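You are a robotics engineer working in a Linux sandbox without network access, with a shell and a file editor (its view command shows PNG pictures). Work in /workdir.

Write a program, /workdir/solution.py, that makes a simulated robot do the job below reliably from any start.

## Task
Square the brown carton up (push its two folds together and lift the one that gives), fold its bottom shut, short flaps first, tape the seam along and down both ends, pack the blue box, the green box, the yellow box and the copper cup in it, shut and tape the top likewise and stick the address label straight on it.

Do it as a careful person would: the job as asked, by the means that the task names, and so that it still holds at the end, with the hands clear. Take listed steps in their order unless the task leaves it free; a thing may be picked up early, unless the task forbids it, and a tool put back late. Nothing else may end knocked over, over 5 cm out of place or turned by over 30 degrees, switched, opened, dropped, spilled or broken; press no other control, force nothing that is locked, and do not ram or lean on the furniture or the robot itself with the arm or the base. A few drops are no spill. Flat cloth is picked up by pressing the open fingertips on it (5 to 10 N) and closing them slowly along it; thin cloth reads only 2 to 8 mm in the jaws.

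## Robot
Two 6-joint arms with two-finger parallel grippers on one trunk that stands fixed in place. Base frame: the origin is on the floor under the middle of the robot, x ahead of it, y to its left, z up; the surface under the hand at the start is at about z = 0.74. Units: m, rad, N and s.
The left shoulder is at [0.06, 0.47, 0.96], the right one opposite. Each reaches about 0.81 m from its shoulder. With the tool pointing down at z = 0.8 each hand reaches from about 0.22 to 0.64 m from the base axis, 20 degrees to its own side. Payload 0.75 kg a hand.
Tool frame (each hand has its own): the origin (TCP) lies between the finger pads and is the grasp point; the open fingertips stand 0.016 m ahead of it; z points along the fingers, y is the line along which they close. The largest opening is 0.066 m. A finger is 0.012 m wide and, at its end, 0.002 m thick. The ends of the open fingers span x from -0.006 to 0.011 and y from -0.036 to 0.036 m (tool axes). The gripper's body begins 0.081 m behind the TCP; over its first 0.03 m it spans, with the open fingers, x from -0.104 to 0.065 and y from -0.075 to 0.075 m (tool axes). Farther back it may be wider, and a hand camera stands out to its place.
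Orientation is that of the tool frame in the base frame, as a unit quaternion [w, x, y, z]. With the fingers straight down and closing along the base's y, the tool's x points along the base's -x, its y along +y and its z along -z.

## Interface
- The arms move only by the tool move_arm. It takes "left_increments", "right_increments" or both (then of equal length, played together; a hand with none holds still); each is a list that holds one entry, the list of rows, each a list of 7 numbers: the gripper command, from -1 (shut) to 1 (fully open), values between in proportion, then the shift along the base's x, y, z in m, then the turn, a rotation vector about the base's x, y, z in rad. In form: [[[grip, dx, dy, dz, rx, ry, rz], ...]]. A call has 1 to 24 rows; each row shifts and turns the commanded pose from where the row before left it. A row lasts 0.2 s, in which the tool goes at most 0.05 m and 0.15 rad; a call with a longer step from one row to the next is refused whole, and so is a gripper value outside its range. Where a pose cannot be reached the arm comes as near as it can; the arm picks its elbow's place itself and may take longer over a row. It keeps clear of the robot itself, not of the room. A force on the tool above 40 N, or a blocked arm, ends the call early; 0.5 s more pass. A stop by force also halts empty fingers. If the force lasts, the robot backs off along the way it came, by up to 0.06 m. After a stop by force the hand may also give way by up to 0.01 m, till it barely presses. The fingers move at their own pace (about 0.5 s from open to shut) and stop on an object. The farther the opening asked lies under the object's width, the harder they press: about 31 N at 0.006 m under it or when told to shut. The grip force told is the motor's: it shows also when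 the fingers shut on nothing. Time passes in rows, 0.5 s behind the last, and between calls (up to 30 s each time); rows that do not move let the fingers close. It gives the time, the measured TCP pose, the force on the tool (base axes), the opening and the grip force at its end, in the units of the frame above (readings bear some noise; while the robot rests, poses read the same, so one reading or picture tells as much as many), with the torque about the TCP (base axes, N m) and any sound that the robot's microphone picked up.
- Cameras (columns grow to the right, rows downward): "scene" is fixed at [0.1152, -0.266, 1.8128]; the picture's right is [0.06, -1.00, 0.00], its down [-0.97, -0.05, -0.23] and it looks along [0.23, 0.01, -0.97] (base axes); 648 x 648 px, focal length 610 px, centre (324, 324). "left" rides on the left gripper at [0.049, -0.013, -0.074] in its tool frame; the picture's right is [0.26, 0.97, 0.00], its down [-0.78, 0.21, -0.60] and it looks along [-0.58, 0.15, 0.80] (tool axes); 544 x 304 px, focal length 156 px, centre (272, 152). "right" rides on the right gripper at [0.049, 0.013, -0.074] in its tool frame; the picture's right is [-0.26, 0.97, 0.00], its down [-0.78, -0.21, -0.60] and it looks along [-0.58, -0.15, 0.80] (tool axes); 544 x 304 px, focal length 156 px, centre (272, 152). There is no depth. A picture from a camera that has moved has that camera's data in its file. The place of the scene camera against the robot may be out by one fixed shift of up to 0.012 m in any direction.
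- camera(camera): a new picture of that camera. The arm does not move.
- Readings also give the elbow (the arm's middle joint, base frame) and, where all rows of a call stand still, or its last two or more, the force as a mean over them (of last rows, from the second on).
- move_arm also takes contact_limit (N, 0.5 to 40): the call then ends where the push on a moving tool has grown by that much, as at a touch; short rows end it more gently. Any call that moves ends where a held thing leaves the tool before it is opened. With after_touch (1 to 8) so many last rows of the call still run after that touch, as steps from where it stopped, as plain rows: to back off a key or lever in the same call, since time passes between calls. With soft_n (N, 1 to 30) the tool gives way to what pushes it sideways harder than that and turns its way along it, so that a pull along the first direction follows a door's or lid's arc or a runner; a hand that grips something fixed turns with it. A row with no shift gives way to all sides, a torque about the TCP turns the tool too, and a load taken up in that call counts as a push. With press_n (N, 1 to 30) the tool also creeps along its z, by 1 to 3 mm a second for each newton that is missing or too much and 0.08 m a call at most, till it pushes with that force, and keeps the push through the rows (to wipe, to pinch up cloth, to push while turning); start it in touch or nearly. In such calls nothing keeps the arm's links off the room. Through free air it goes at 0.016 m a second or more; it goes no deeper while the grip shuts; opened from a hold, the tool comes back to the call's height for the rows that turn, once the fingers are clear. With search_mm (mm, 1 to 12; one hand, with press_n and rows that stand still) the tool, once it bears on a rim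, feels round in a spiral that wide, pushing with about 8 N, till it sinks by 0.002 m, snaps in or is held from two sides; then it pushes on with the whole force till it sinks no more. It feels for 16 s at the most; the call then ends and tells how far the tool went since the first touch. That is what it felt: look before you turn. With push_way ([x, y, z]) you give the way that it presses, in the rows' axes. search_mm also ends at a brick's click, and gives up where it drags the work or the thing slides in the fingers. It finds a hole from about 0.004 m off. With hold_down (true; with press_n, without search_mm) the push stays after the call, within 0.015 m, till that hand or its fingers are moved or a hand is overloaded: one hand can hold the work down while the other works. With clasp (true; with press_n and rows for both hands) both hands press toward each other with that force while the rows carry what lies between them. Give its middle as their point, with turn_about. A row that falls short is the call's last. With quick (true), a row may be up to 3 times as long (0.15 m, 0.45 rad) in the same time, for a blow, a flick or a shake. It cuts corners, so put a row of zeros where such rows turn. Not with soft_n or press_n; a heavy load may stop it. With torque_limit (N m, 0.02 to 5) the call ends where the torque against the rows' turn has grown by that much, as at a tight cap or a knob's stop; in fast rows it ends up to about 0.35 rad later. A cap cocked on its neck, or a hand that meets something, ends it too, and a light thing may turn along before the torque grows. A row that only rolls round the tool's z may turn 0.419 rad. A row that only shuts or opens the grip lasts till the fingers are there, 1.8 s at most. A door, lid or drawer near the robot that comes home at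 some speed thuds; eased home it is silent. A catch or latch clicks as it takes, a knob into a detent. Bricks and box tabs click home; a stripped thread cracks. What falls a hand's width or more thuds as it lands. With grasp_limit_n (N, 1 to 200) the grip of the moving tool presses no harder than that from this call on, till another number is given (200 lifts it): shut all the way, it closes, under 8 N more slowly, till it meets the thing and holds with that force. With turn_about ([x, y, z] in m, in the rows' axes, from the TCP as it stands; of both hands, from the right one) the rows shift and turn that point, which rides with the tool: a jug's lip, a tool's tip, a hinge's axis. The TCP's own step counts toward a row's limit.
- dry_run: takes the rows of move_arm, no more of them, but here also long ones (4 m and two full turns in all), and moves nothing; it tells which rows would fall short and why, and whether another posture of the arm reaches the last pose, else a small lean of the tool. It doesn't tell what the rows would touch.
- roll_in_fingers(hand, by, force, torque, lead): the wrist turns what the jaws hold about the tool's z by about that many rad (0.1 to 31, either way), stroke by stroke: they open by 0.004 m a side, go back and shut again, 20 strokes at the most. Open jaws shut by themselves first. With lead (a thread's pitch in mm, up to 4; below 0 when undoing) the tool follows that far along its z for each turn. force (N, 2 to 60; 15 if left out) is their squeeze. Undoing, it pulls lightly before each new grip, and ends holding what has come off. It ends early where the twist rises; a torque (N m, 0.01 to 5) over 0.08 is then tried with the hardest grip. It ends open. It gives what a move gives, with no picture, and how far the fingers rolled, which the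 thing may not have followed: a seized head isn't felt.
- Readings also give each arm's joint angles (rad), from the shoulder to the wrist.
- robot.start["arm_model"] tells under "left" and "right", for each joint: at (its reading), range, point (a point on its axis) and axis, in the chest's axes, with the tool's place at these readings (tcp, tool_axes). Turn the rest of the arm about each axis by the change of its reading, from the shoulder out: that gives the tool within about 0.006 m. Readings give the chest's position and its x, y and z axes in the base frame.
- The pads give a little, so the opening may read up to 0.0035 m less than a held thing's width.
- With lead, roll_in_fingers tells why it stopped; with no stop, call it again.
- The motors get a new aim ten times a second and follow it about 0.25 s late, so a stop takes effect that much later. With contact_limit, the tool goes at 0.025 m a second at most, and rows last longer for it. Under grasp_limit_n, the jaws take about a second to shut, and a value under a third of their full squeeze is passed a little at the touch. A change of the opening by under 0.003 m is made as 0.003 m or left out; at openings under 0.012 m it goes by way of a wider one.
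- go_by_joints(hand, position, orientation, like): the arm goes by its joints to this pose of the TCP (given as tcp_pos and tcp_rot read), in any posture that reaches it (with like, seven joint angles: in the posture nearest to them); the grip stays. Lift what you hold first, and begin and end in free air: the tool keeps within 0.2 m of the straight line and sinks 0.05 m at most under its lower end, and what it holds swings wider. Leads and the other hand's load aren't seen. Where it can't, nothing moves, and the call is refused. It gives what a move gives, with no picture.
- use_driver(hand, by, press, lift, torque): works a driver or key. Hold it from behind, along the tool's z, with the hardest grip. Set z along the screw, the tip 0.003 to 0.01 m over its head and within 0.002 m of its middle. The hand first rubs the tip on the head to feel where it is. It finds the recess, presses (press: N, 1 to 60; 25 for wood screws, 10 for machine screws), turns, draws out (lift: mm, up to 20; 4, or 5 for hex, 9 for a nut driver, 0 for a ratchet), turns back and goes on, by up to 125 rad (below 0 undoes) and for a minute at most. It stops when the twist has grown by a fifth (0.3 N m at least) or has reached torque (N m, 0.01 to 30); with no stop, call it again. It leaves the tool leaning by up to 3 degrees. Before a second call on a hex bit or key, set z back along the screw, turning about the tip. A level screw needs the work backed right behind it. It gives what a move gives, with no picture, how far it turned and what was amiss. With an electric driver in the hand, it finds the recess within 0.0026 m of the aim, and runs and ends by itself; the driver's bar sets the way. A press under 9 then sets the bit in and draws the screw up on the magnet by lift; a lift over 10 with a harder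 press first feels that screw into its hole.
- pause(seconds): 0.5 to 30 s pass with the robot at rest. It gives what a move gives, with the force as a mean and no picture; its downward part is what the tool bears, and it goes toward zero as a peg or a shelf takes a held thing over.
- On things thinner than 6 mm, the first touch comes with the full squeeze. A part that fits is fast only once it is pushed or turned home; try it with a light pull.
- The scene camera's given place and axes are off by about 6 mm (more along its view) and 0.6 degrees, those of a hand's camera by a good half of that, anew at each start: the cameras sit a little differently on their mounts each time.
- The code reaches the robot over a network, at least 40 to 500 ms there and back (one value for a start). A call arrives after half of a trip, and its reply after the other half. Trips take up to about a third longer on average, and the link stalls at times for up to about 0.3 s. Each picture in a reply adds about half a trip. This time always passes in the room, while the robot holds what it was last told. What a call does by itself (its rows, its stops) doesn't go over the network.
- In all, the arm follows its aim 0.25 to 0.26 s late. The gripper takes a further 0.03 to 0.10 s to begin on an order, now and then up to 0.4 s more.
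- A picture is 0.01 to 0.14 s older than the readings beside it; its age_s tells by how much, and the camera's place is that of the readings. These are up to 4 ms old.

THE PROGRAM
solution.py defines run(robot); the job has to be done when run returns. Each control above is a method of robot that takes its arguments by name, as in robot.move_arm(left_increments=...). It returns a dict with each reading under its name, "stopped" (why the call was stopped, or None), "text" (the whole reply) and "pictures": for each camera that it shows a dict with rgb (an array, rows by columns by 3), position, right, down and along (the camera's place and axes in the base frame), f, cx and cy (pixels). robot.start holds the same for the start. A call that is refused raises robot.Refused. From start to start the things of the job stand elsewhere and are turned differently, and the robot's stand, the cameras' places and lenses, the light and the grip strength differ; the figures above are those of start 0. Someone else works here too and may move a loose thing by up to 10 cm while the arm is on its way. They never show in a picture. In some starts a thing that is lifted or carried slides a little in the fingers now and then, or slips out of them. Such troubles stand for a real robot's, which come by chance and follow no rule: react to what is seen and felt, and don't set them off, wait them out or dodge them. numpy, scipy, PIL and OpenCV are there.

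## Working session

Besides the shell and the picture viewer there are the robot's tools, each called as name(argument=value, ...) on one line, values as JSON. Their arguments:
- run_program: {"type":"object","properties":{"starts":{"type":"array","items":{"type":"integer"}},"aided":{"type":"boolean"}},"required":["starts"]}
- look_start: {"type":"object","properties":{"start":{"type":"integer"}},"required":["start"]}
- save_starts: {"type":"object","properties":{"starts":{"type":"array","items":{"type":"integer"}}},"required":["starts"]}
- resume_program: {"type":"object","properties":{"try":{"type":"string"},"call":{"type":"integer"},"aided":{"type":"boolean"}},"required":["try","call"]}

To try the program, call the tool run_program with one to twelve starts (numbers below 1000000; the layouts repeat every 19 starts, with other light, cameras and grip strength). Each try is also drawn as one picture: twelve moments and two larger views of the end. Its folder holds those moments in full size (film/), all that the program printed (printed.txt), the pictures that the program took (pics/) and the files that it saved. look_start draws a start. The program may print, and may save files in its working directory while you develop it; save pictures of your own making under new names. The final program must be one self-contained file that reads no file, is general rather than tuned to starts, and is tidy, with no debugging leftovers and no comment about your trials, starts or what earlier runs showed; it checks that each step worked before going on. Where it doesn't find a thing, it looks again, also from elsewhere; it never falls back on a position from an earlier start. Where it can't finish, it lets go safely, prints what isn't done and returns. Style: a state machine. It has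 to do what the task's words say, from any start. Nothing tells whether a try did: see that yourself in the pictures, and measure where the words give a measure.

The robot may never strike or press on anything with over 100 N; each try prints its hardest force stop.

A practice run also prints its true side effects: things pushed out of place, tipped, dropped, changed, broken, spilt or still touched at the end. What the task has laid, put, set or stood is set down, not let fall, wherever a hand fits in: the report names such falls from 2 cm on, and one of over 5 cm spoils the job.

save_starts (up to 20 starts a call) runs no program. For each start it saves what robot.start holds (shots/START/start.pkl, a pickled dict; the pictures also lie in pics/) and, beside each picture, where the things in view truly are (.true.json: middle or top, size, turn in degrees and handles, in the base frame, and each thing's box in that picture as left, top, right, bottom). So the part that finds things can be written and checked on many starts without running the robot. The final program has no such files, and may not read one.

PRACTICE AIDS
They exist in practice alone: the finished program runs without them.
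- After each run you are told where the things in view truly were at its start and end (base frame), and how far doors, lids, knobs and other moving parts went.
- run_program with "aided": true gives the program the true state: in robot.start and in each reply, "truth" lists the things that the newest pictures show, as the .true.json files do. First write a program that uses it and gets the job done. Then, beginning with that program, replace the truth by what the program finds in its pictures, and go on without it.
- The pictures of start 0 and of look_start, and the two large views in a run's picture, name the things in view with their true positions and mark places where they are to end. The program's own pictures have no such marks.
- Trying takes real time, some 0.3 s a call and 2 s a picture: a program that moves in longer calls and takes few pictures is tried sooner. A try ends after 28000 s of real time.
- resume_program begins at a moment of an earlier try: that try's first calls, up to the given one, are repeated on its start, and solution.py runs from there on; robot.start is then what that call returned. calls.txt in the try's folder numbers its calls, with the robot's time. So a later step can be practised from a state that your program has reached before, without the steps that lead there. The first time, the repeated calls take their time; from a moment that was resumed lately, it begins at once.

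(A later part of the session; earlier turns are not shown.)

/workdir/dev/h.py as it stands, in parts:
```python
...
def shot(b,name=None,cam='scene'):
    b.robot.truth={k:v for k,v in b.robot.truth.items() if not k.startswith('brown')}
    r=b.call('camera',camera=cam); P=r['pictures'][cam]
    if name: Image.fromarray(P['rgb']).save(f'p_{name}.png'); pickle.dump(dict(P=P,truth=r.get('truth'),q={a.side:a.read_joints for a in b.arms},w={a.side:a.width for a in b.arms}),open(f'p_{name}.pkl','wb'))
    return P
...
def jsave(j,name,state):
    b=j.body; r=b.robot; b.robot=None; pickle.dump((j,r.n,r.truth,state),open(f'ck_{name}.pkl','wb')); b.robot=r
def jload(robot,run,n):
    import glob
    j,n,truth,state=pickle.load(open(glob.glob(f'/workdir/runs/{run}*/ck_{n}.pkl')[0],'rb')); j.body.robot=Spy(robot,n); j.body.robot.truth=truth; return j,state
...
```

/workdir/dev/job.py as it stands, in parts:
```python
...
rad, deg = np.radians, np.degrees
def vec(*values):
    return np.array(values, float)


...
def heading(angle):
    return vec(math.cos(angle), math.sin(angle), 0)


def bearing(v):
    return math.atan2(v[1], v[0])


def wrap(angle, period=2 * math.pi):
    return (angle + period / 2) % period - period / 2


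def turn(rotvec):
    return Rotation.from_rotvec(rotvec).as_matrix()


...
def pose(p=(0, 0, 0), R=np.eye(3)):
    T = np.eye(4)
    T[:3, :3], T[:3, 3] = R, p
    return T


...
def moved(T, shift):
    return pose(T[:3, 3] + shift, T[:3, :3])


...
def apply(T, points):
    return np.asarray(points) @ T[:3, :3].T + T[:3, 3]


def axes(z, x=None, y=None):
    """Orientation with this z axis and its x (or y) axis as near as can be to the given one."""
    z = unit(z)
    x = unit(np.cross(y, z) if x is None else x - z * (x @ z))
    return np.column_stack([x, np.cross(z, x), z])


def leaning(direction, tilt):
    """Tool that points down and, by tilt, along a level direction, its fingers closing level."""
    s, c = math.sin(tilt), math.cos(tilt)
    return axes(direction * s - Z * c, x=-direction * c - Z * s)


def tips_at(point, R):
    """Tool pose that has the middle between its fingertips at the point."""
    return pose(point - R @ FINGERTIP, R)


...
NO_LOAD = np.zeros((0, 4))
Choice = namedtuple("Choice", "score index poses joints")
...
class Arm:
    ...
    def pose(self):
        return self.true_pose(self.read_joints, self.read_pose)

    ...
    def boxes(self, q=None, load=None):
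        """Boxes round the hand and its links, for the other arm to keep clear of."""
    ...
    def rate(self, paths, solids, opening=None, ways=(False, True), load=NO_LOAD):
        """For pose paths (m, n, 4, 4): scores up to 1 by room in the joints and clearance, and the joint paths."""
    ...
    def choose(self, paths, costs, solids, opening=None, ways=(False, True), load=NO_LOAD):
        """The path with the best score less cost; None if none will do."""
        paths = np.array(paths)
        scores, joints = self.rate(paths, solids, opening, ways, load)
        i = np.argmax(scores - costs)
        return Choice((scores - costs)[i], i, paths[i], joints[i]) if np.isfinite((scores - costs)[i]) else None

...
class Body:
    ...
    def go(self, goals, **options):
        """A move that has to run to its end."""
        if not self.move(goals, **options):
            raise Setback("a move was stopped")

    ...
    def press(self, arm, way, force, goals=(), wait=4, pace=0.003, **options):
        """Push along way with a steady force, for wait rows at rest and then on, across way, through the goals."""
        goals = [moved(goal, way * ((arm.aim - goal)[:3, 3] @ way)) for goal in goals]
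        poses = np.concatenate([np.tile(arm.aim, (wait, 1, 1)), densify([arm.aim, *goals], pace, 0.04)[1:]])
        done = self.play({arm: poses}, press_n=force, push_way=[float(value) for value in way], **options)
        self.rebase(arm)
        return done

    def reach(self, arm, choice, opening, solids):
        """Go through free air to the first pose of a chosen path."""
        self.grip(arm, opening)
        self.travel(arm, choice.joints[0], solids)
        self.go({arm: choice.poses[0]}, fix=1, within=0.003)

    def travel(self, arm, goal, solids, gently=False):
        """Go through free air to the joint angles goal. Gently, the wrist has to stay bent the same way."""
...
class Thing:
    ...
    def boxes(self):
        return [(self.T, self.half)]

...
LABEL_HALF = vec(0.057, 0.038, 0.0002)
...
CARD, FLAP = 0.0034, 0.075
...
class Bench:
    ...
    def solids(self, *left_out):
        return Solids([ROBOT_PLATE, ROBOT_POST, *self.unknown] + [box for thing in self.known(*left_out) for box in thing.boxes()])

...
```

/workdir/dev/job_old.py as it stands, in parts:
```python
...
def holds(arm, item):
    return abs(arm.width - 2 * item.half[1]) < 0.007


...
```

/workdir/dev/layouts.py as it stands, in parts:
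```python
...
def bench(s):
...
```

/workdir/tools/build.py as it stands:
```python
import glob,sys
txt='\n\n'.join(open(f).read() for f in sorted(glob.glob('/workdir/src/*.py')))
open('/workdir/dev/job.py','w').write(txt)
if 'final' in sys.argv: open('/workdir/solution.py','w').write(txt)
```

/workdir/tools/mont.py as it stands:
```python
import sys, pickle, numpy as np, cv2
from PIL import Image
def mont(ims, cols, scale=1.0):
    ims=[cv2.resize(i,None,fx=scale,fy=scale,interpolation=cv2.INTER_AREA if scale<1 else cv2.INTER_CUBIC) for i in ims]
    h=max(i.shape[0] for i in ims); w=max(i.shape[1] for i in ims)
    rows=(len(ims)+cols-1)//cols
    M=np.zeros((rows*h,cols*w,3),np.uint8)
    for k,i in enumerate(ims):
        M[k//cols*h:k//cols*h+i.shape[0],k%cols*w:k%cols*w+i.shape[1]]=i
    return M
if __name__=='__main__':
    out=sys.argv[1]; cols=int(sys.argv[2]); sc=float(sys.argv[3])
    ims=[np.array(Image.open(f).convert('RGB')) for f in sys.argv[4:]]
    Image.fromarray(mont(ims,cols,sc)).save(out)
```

View /workdir/view/a.png

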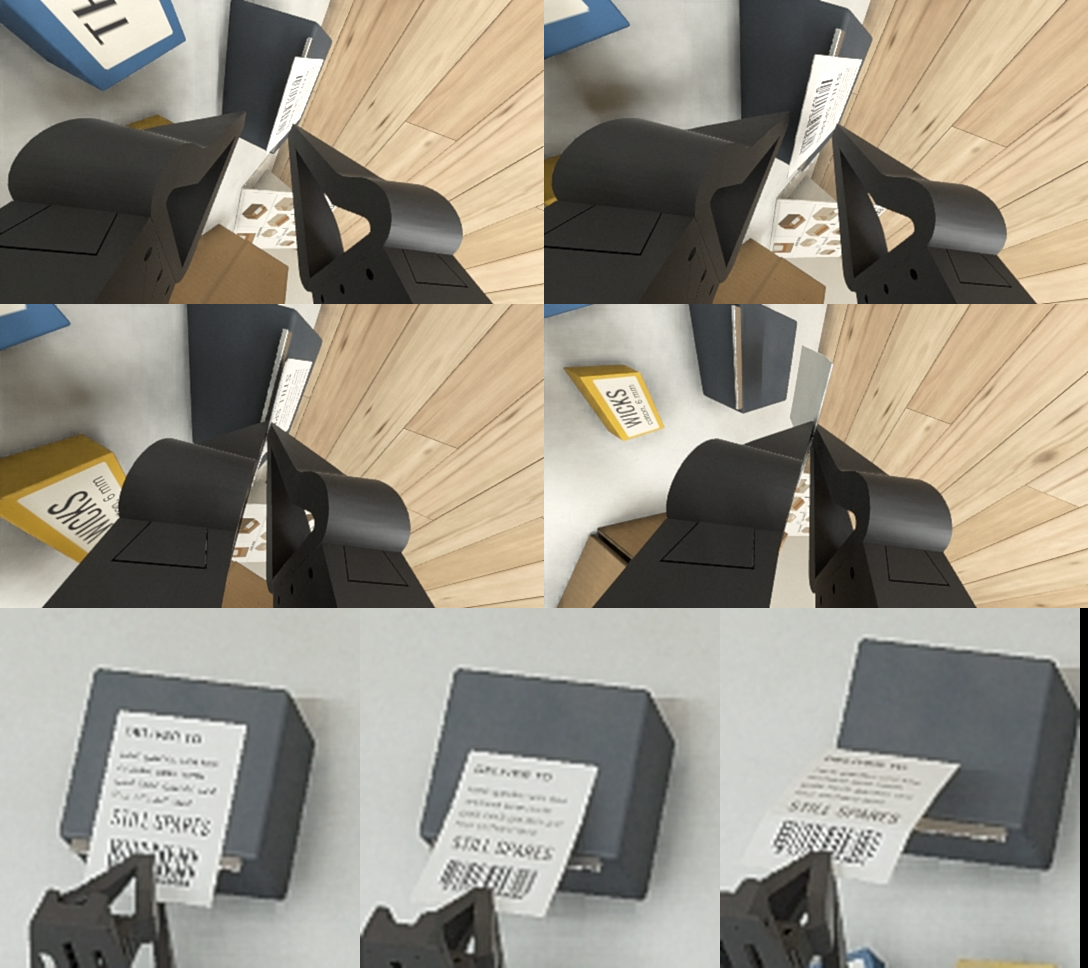

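```bash
cd /workdir
cat > src/80_label.py <<'E'
# ---------------------------------------------------------------- labelling

# The fingertips hold the label this far from its middle; it goes on the top this far from the seam, towards the front.
LABEL_HELD, LABEL_ASIDE = 0.044, 0.028
LABEL_OPENING, PRESSING_OPENING = 0.03, 0.044
PRESSING_PLACES = (-0.04, -0.014, 0.014, 0.042)


def label_place(carton):
    """Where the label is to lie; its x points to the end that the left hand holds."""
    frame = carton.seam_frame
    return moved(frame @ pose(Z * CARD / 2, turn(Z * math.pi)), carton.T[:3, 1] * -LABEL_ASIDE)


def laying_path(place, grip):
    """The label's far end touches first; then the hand comes down on an arc round it."""
    length = LABEL_HALF[0] + LABEL_HELD
    return [place @ moved(grip, Z * height - X * 0.55 * min(height, 0.06) ** 2 / length) for height in (0.1, 0.06, 0.04, 0.02, 0.006)]


def plan_label(body, feeder, carton, solids):
    """How the left hand takes the label and lays it down, and how the right hand presses it on."""
    left, right = body.arms
    place, tilts = label_place(carton), rad([28, 35, 42])
    grips = [tips_at(X * LABEL_HELD, axes(-X * math.cos(tilt) - Z * math.sin(tilt), y=flip * Z)) for tilt in tilts for flip in (1, -1)]
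    shifts = [(0.04, 0, 0.04), (0.035, 0, 0), (0, 0, 0), (0.02, 0, 0.03), (0.04, 0, 0.12)]
    taking = np.array([[feeder.label @ moved(grip, shift) for shift in shifts] for grip in grips])
    laying = np.array([laying_path(place, grip) + [place @ moved(grip, shift) for shift in ((0.03, 0, 0.012), (0.06, 0, 0.06))] for grip in grips])
    scores, joints = left.rate(taking, solids, LABEL_OPENING)
    lay = left.choose(laying, np.repeat(tilts - tilts[0], 2) + 1 - scores, solids, 0.01)
    if lay is None:
        return {left: None}
    paths = [[place @ tips_at(X * along + Z * height, leaning(heading(way), tilt)) for along in PRESSING_PLACES for height in (0.02, 0, 0.02)]
             for way in (0, math.pi) for tilt in rad([0, 12])]
    return {"take": Choice(scores[lay.index], lay.index, taking[lay.index], joints[lay.index]), left: lay,
            right: right.choose(paths, 0, solids, PRESSING_OPENING)}
E
python3 tools/build.py; cat > solution.py <<'E'
import sys; sys.path.insert(0,'/workdir/dev'); from h import *
def run(robot):
    j,s=jload(robot,'097',641); bench=j.bench; body=j.body; left,right=body.arms; C=bench.carton
    grip=tips_at(X*.044,axes(-X*math.cos(rad(25))-Z*math.sin(rad(25)),y=Z)); place=label_place(C); P=np.linalg.inv(place)
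    path=laying_path(place,grip); S=bench.solids(C); ch=left.choose([path],0,S,0,ways=(False,)); log(ch and ch.score,mm(place[:3,3]))
    pp=[[place@tips_at(X*a+Z*h,leaning(heading(w),t)) for a in (-.04,) for h in(.04,0)] for w in rad(range(0,360,30)) for t in rad([0,15,30])]
    cr=right.choose(pp,0,S+left.boxes(ch.joints[-1]),0); log(cr and (cr.score,cr.index))
    def L(tag,cams=('scene',)):
        for c in cams: shot(body,tag+c[0],c)
        t=body.robot.truth['address label']; log(body.robot.n,tag,mm(apply(P,t['centre'])),t['size'],'yaw %.0f'%deg(wrap(rad(t['yaw']+90)-bearing(place[:3,0]),math.pi)),t['tilt'],mm(vec(*t['foot_top_z'])-place[2,3]),'tip',mm(apply(P,left.tip)),'w',mm([left.width]))
    left.load=np.array([(0,0,.06,.04)]); body.travel(left,ch.joints[0],bench.solids(),gently=True); left.load=NO_LOAD
    for i,T in enumerate(path): body.go({left:T},pace=.006,fix=2); L(f'a{i}')
    jsave(j,body.robot.n,'x')
    body.reach(right,cr,0,bench.solids()); body.go({right:moved(cr.poses[1],Z*.006)},fix=2); L('b',('scene','right'))
    body.press(right,-Z,8,wait=8,hold_down=True); L('c'); jsave(j,body.robot.n,'x')
    left.opening=.012; body.go({left:moved(left.aim,Z*.004)}); body.grip(left,.012); L('d',('scene','right'))
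    body.go({left:place@moved(grip,(.03,0,.012))},pace=.004,fix=1); L('e',('scene','right'))
    body.go({left:place@moved(grip,(.06,0,.06))},pace=.01,fix=1); body.go({right:cr.poses[0]}); L('f',('scene','right')); jsave(j,body.robot.n,'x')
E
```

```text
(no output)
```

resume_program(try="097_start0", call=641, aided=true)

```text
start 0: the program crashed; ended at 789 s after 0 calls; force stops 0; side effects: spares label is still touched; picture: runs/098_start0/film.png
truly, at the start (base frame, m): brown carton middle [0.371, -0.263, 0.742], turned -81.0 degrees; blue box middle [0.393, 0.156, 0.756], turned 113.0 degrees; brown carton inside top [0.327, -0.271, 0.818], turned -81.0 degrees; green box middle [0.287, -0.033, 0.754], turned 15.0 degrees; yellow box middle [0.393, -0.022, 0.752], turned 109.0 degrees; copper cup middle [0.239, 0.062, 0.761], turned 165.0 degrees; address label middle [0.525, 0.078, 0.815], turned -94.0 degrees; brown carton back wall middle [0.395, -0.411, 0.751], turned to 178.0 degrees (shut 90.0, open 0.0); brown carton back bottom flap middle [0.308, -0.426, 0.751], turned to 0.0 degrees (shut 90.0, open 0.0); brown carton back top flap middle [0.483, -0.396, 0.751], turned to 0.0 degrees (shut 90.0, open 0.0); red tape gun middle [0.397, -0.602, 0.769], turned 6.0 degrees; brown carton front bottom flap middle [0.283, -0.278, 0.742], turned to 0.0 degrees (shut 90.0, open 0.0); label feeder middle [0.551, 0.076, 0.777], turned -94.0 degrees; brown carton front top flap middle [0.458, -0.249, 0.742], turned to 0.0 degrees (shut 90.0, open 0.0); brown carton left wall middle [0.365, -0.229, 0.748], turned to 2.0 degrees (shut 90.0, open 0.0); brown carton left bottom flap middle [0.281, -0.243, 0.748], turned to 0.0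 degrees (shut 90.0, open 0.0)
truly, at the end (base frame, m): brown carton middle [0.327, -0.295, 0.866], turned -40.0 degrees; blue box middle [0.393, 0.156, 0.756], turned 113.0 degrees; brown carton inside top [0.376, -0.236, 0.911], turned -40.0 degrees; green box middle [0.317, 0.132, 0.754], turned 120.0 degrees; yellow box middle [0.413, 0.034, 0.752], turned 90.0 degrees; copper cup middle [0.239, 0.062, 0.761], turned 165.0 degrees; address label middle [0.464, 0.081, 0.913], turned -94.0 degrees; label feeder middle [0.551, 0.076, 0.777], turned -94.0 degrees; brown carton back wall middle [0.422, -0.173, 0.866], turned to 88.0 degrees (shut 90.0, open 0.0); brown carton back bottom flap middle [0.397, -0.203, 0.917], turned to 90.3 degrees (shut 90.0, open 0.0); brown carton left bottom flap middle [0.319, -0.185, 0.913], turned to 90.0 degrees (shut 90.0, open 0.0); brown carton left wall middle [0.289, -0.162, 0.866], turned to 92.0 degrees (shut 90.0, open 0.0); brown carton left top flap middle [0.289, -0.162, 0.782], turned to 0.0 degrees (shut 90.0, open 0.0); brown carton front bottom flap middle [0.351, -0.265, 0.917], turned to 90.2 degrees (shut 90.0, open 0.0); brown carton right bottom flap middle [0.43, -0.283, 0.913], turned to 90.0 degrees (shut 90.0, open 0.0); brown carton right wall middle [0.46, -0.306, 0.866], turned to 92.0 degrees (shut 90.0, open 0.0)
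truly, parts that move: brown carton back wall turns from 90 (shut) to 0 (open) degrees: 178 at the start, 88 to 178 on the way, 88 at the end; brown carton back bottom flap turns from 90 (shut) to 0 (open) degrees: 0 at the start, 0 to 90.3 on the way, 90.3 at the end; brown carton back top flap turns from 90 (shut) to 0 (open) degrees: 0 at the start, 0 to 0 on the way, 0 at the end; brown carton front bottom flap turns from 90 (shut) to 0 (open) degrees: 0 at the start, 0 to 90.2 on the way, 90.2 at the end; brown carton front top flap turns from 90 (shut) to 0 (open) degrees: 0 at the start, 0 to 1.5 on the way, 1.5 at the end; brown carton left wall turns from 90 (shut) to 0 (open) degrees: 2 at the start, 2 to 92 on the way, 92 at the end; brown carton left bottom flap turns from 90 (shut) to 0 (open) degrees: 0 at the start, 0 to 90 on the way, 90 at the end; brown carton right wall turns from 90 (shut) to 0 (open) degrees: 92 at the start, 92 to 92 on the way, 92 at the end
Traceback (most recent call last):
  File "solution.py", line 7, in run
    cr=right.choose(pp,0,S+left.boxes(ch.joints[-1]),0); log(cr and (cr.score,cr.index))
                                      ^^^^^^^^^
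AttributeError: 'NoneType' object has no attribute 'joints'
```

```bash
cd /workdir; cd $(ls -d runs/*|tail -1); pwd; cat log.txt | tr -d "'" | cut -c1-330; tail -3 printed.txt; python3 /workdir/tools/mont.py /workdir/view/a.png 2 1.1 p_br.png p_dr.png p_er.png p_fr.png
```

```text
/workdir/runs/098_start0
None 354,-254,920
    cr=right.choose(pp,0,S+left.boxes(ch.joints[-1]),0); log(cr and (cr.score,cr.index))
                                      ^^^^^^^^^
AttributeError: 'NoneType' object has no attribute 'joints'Traceback (most recent call last):
  File "/workdir/tools/mont.py", line 13, in <module>
    ims=[np.array(Image.open(f).convert('RGB')) for f in sys.argv[4:]]
                  ~~~~~~~~~~^^^
    fp = builtins.open(filename, "rb")
FileNotFoundError: [Errno 2] No such file or directory: 'p_br.png'
```

```bash
cd /workdir; wc -l src/*.py; cat solution.py
```

```text
    12 src/00_head.py
   126 src/10_geometry.py
   221 src/20_arm.py
   149 src/30_body.py
   215 src/40_things.py
   209 src/45_seeing.py
   184 src/50_bench.py
   119 src/55_items.py
   134 src/58_squaring.py
   204 src/60_turning.py
    71 src/62_flaps.py
   228 src/65_taping.py
    66 src/70_packing.py
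    36 src/80_label.py
   100 src/90_job.py
  2074 total
import sys; sys.path.insert(0,'/workdir/dev'); from h import *
def run(robot):
    j,s=jload(robot,'097',641); bench=j.bench; body=j.body; left,right=body.arms; C=bench.carton
    grip=tips_at(X*.044,axes(-X*math.cos(rad(25))-Z*math.sin(rad(25)),y=Z)); place=label_place(C); P=np.linalg.inv(place)
    path=laying_path(place,grip); S=bench.solids(C); ch=left.choose([path],0,S,0,ways=(False,)); log(ch and ch.score,mm(place[:3,3]))
    pp=[[place@tips_at(X*a+Z*h,leaning(heading(w),t)) for a in (-.04,) for h in(.04,0)] for w in rad(range(0,360,30)) for t in rad([0,15,30])]
    cr=right.choose(pp,0,S+left.boxes(ch.joints[-1]),0); log(cr and (cr.score,cr.index))
    def L(tag,cams=('scene',)):
        for c in cams: shot(body,tag+c[0],c)
        t=body.robot.truth['address label']; log(body.robot.n,tag,mm(apply(P,t['centre'])),t['size'],'yaw %.0f'%deg(wrap(rad(t['yaw']+90)-bearing(place[:3,0]),math.pi)),t['tilt'],mm(vec(*t['foot_top_z'])-place[2,3]),'tip',mm(apply(P,left.tip)),'w',mm([left.width]))
    left.load=np.array([(0,0,.06,.04)]); body.travel(left,ch.joints[0],bench.solids(),gently=True); left.load=NO_LOAD
    for i,T in enumerate(path): body.go({left:T},pace=.006,fix=2); L(f'a{i}')
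    jsave(j,body.robot.n,'x')
    body.reach(right,cr,0,bench.solids()); body.go({right:moved(cr.poses[1],Z*.006)},fix=2); L('b',('scene','right'))
    body.press(right,-Z,8,wait=8,hold_down=True); L('c'); jsave(j,body.robot.n,'x')
    left.opening=.012; body.go({left:moved(left.aim,Z*.004)}); body.grip(left,.012); L('d',('scene','right'))
    body.go({left:place@moved(grip,(.03,0,.012))},pace=.004,fix=1); L('e',('scene','right'))
    body.go({left:place@moved(grip,(.06,0,.06))},pace=.01,fix=1); body.go({right:cr.poses[0]}); L('f',('scene','right')); jsave(j,body.robot.n,'x')
```

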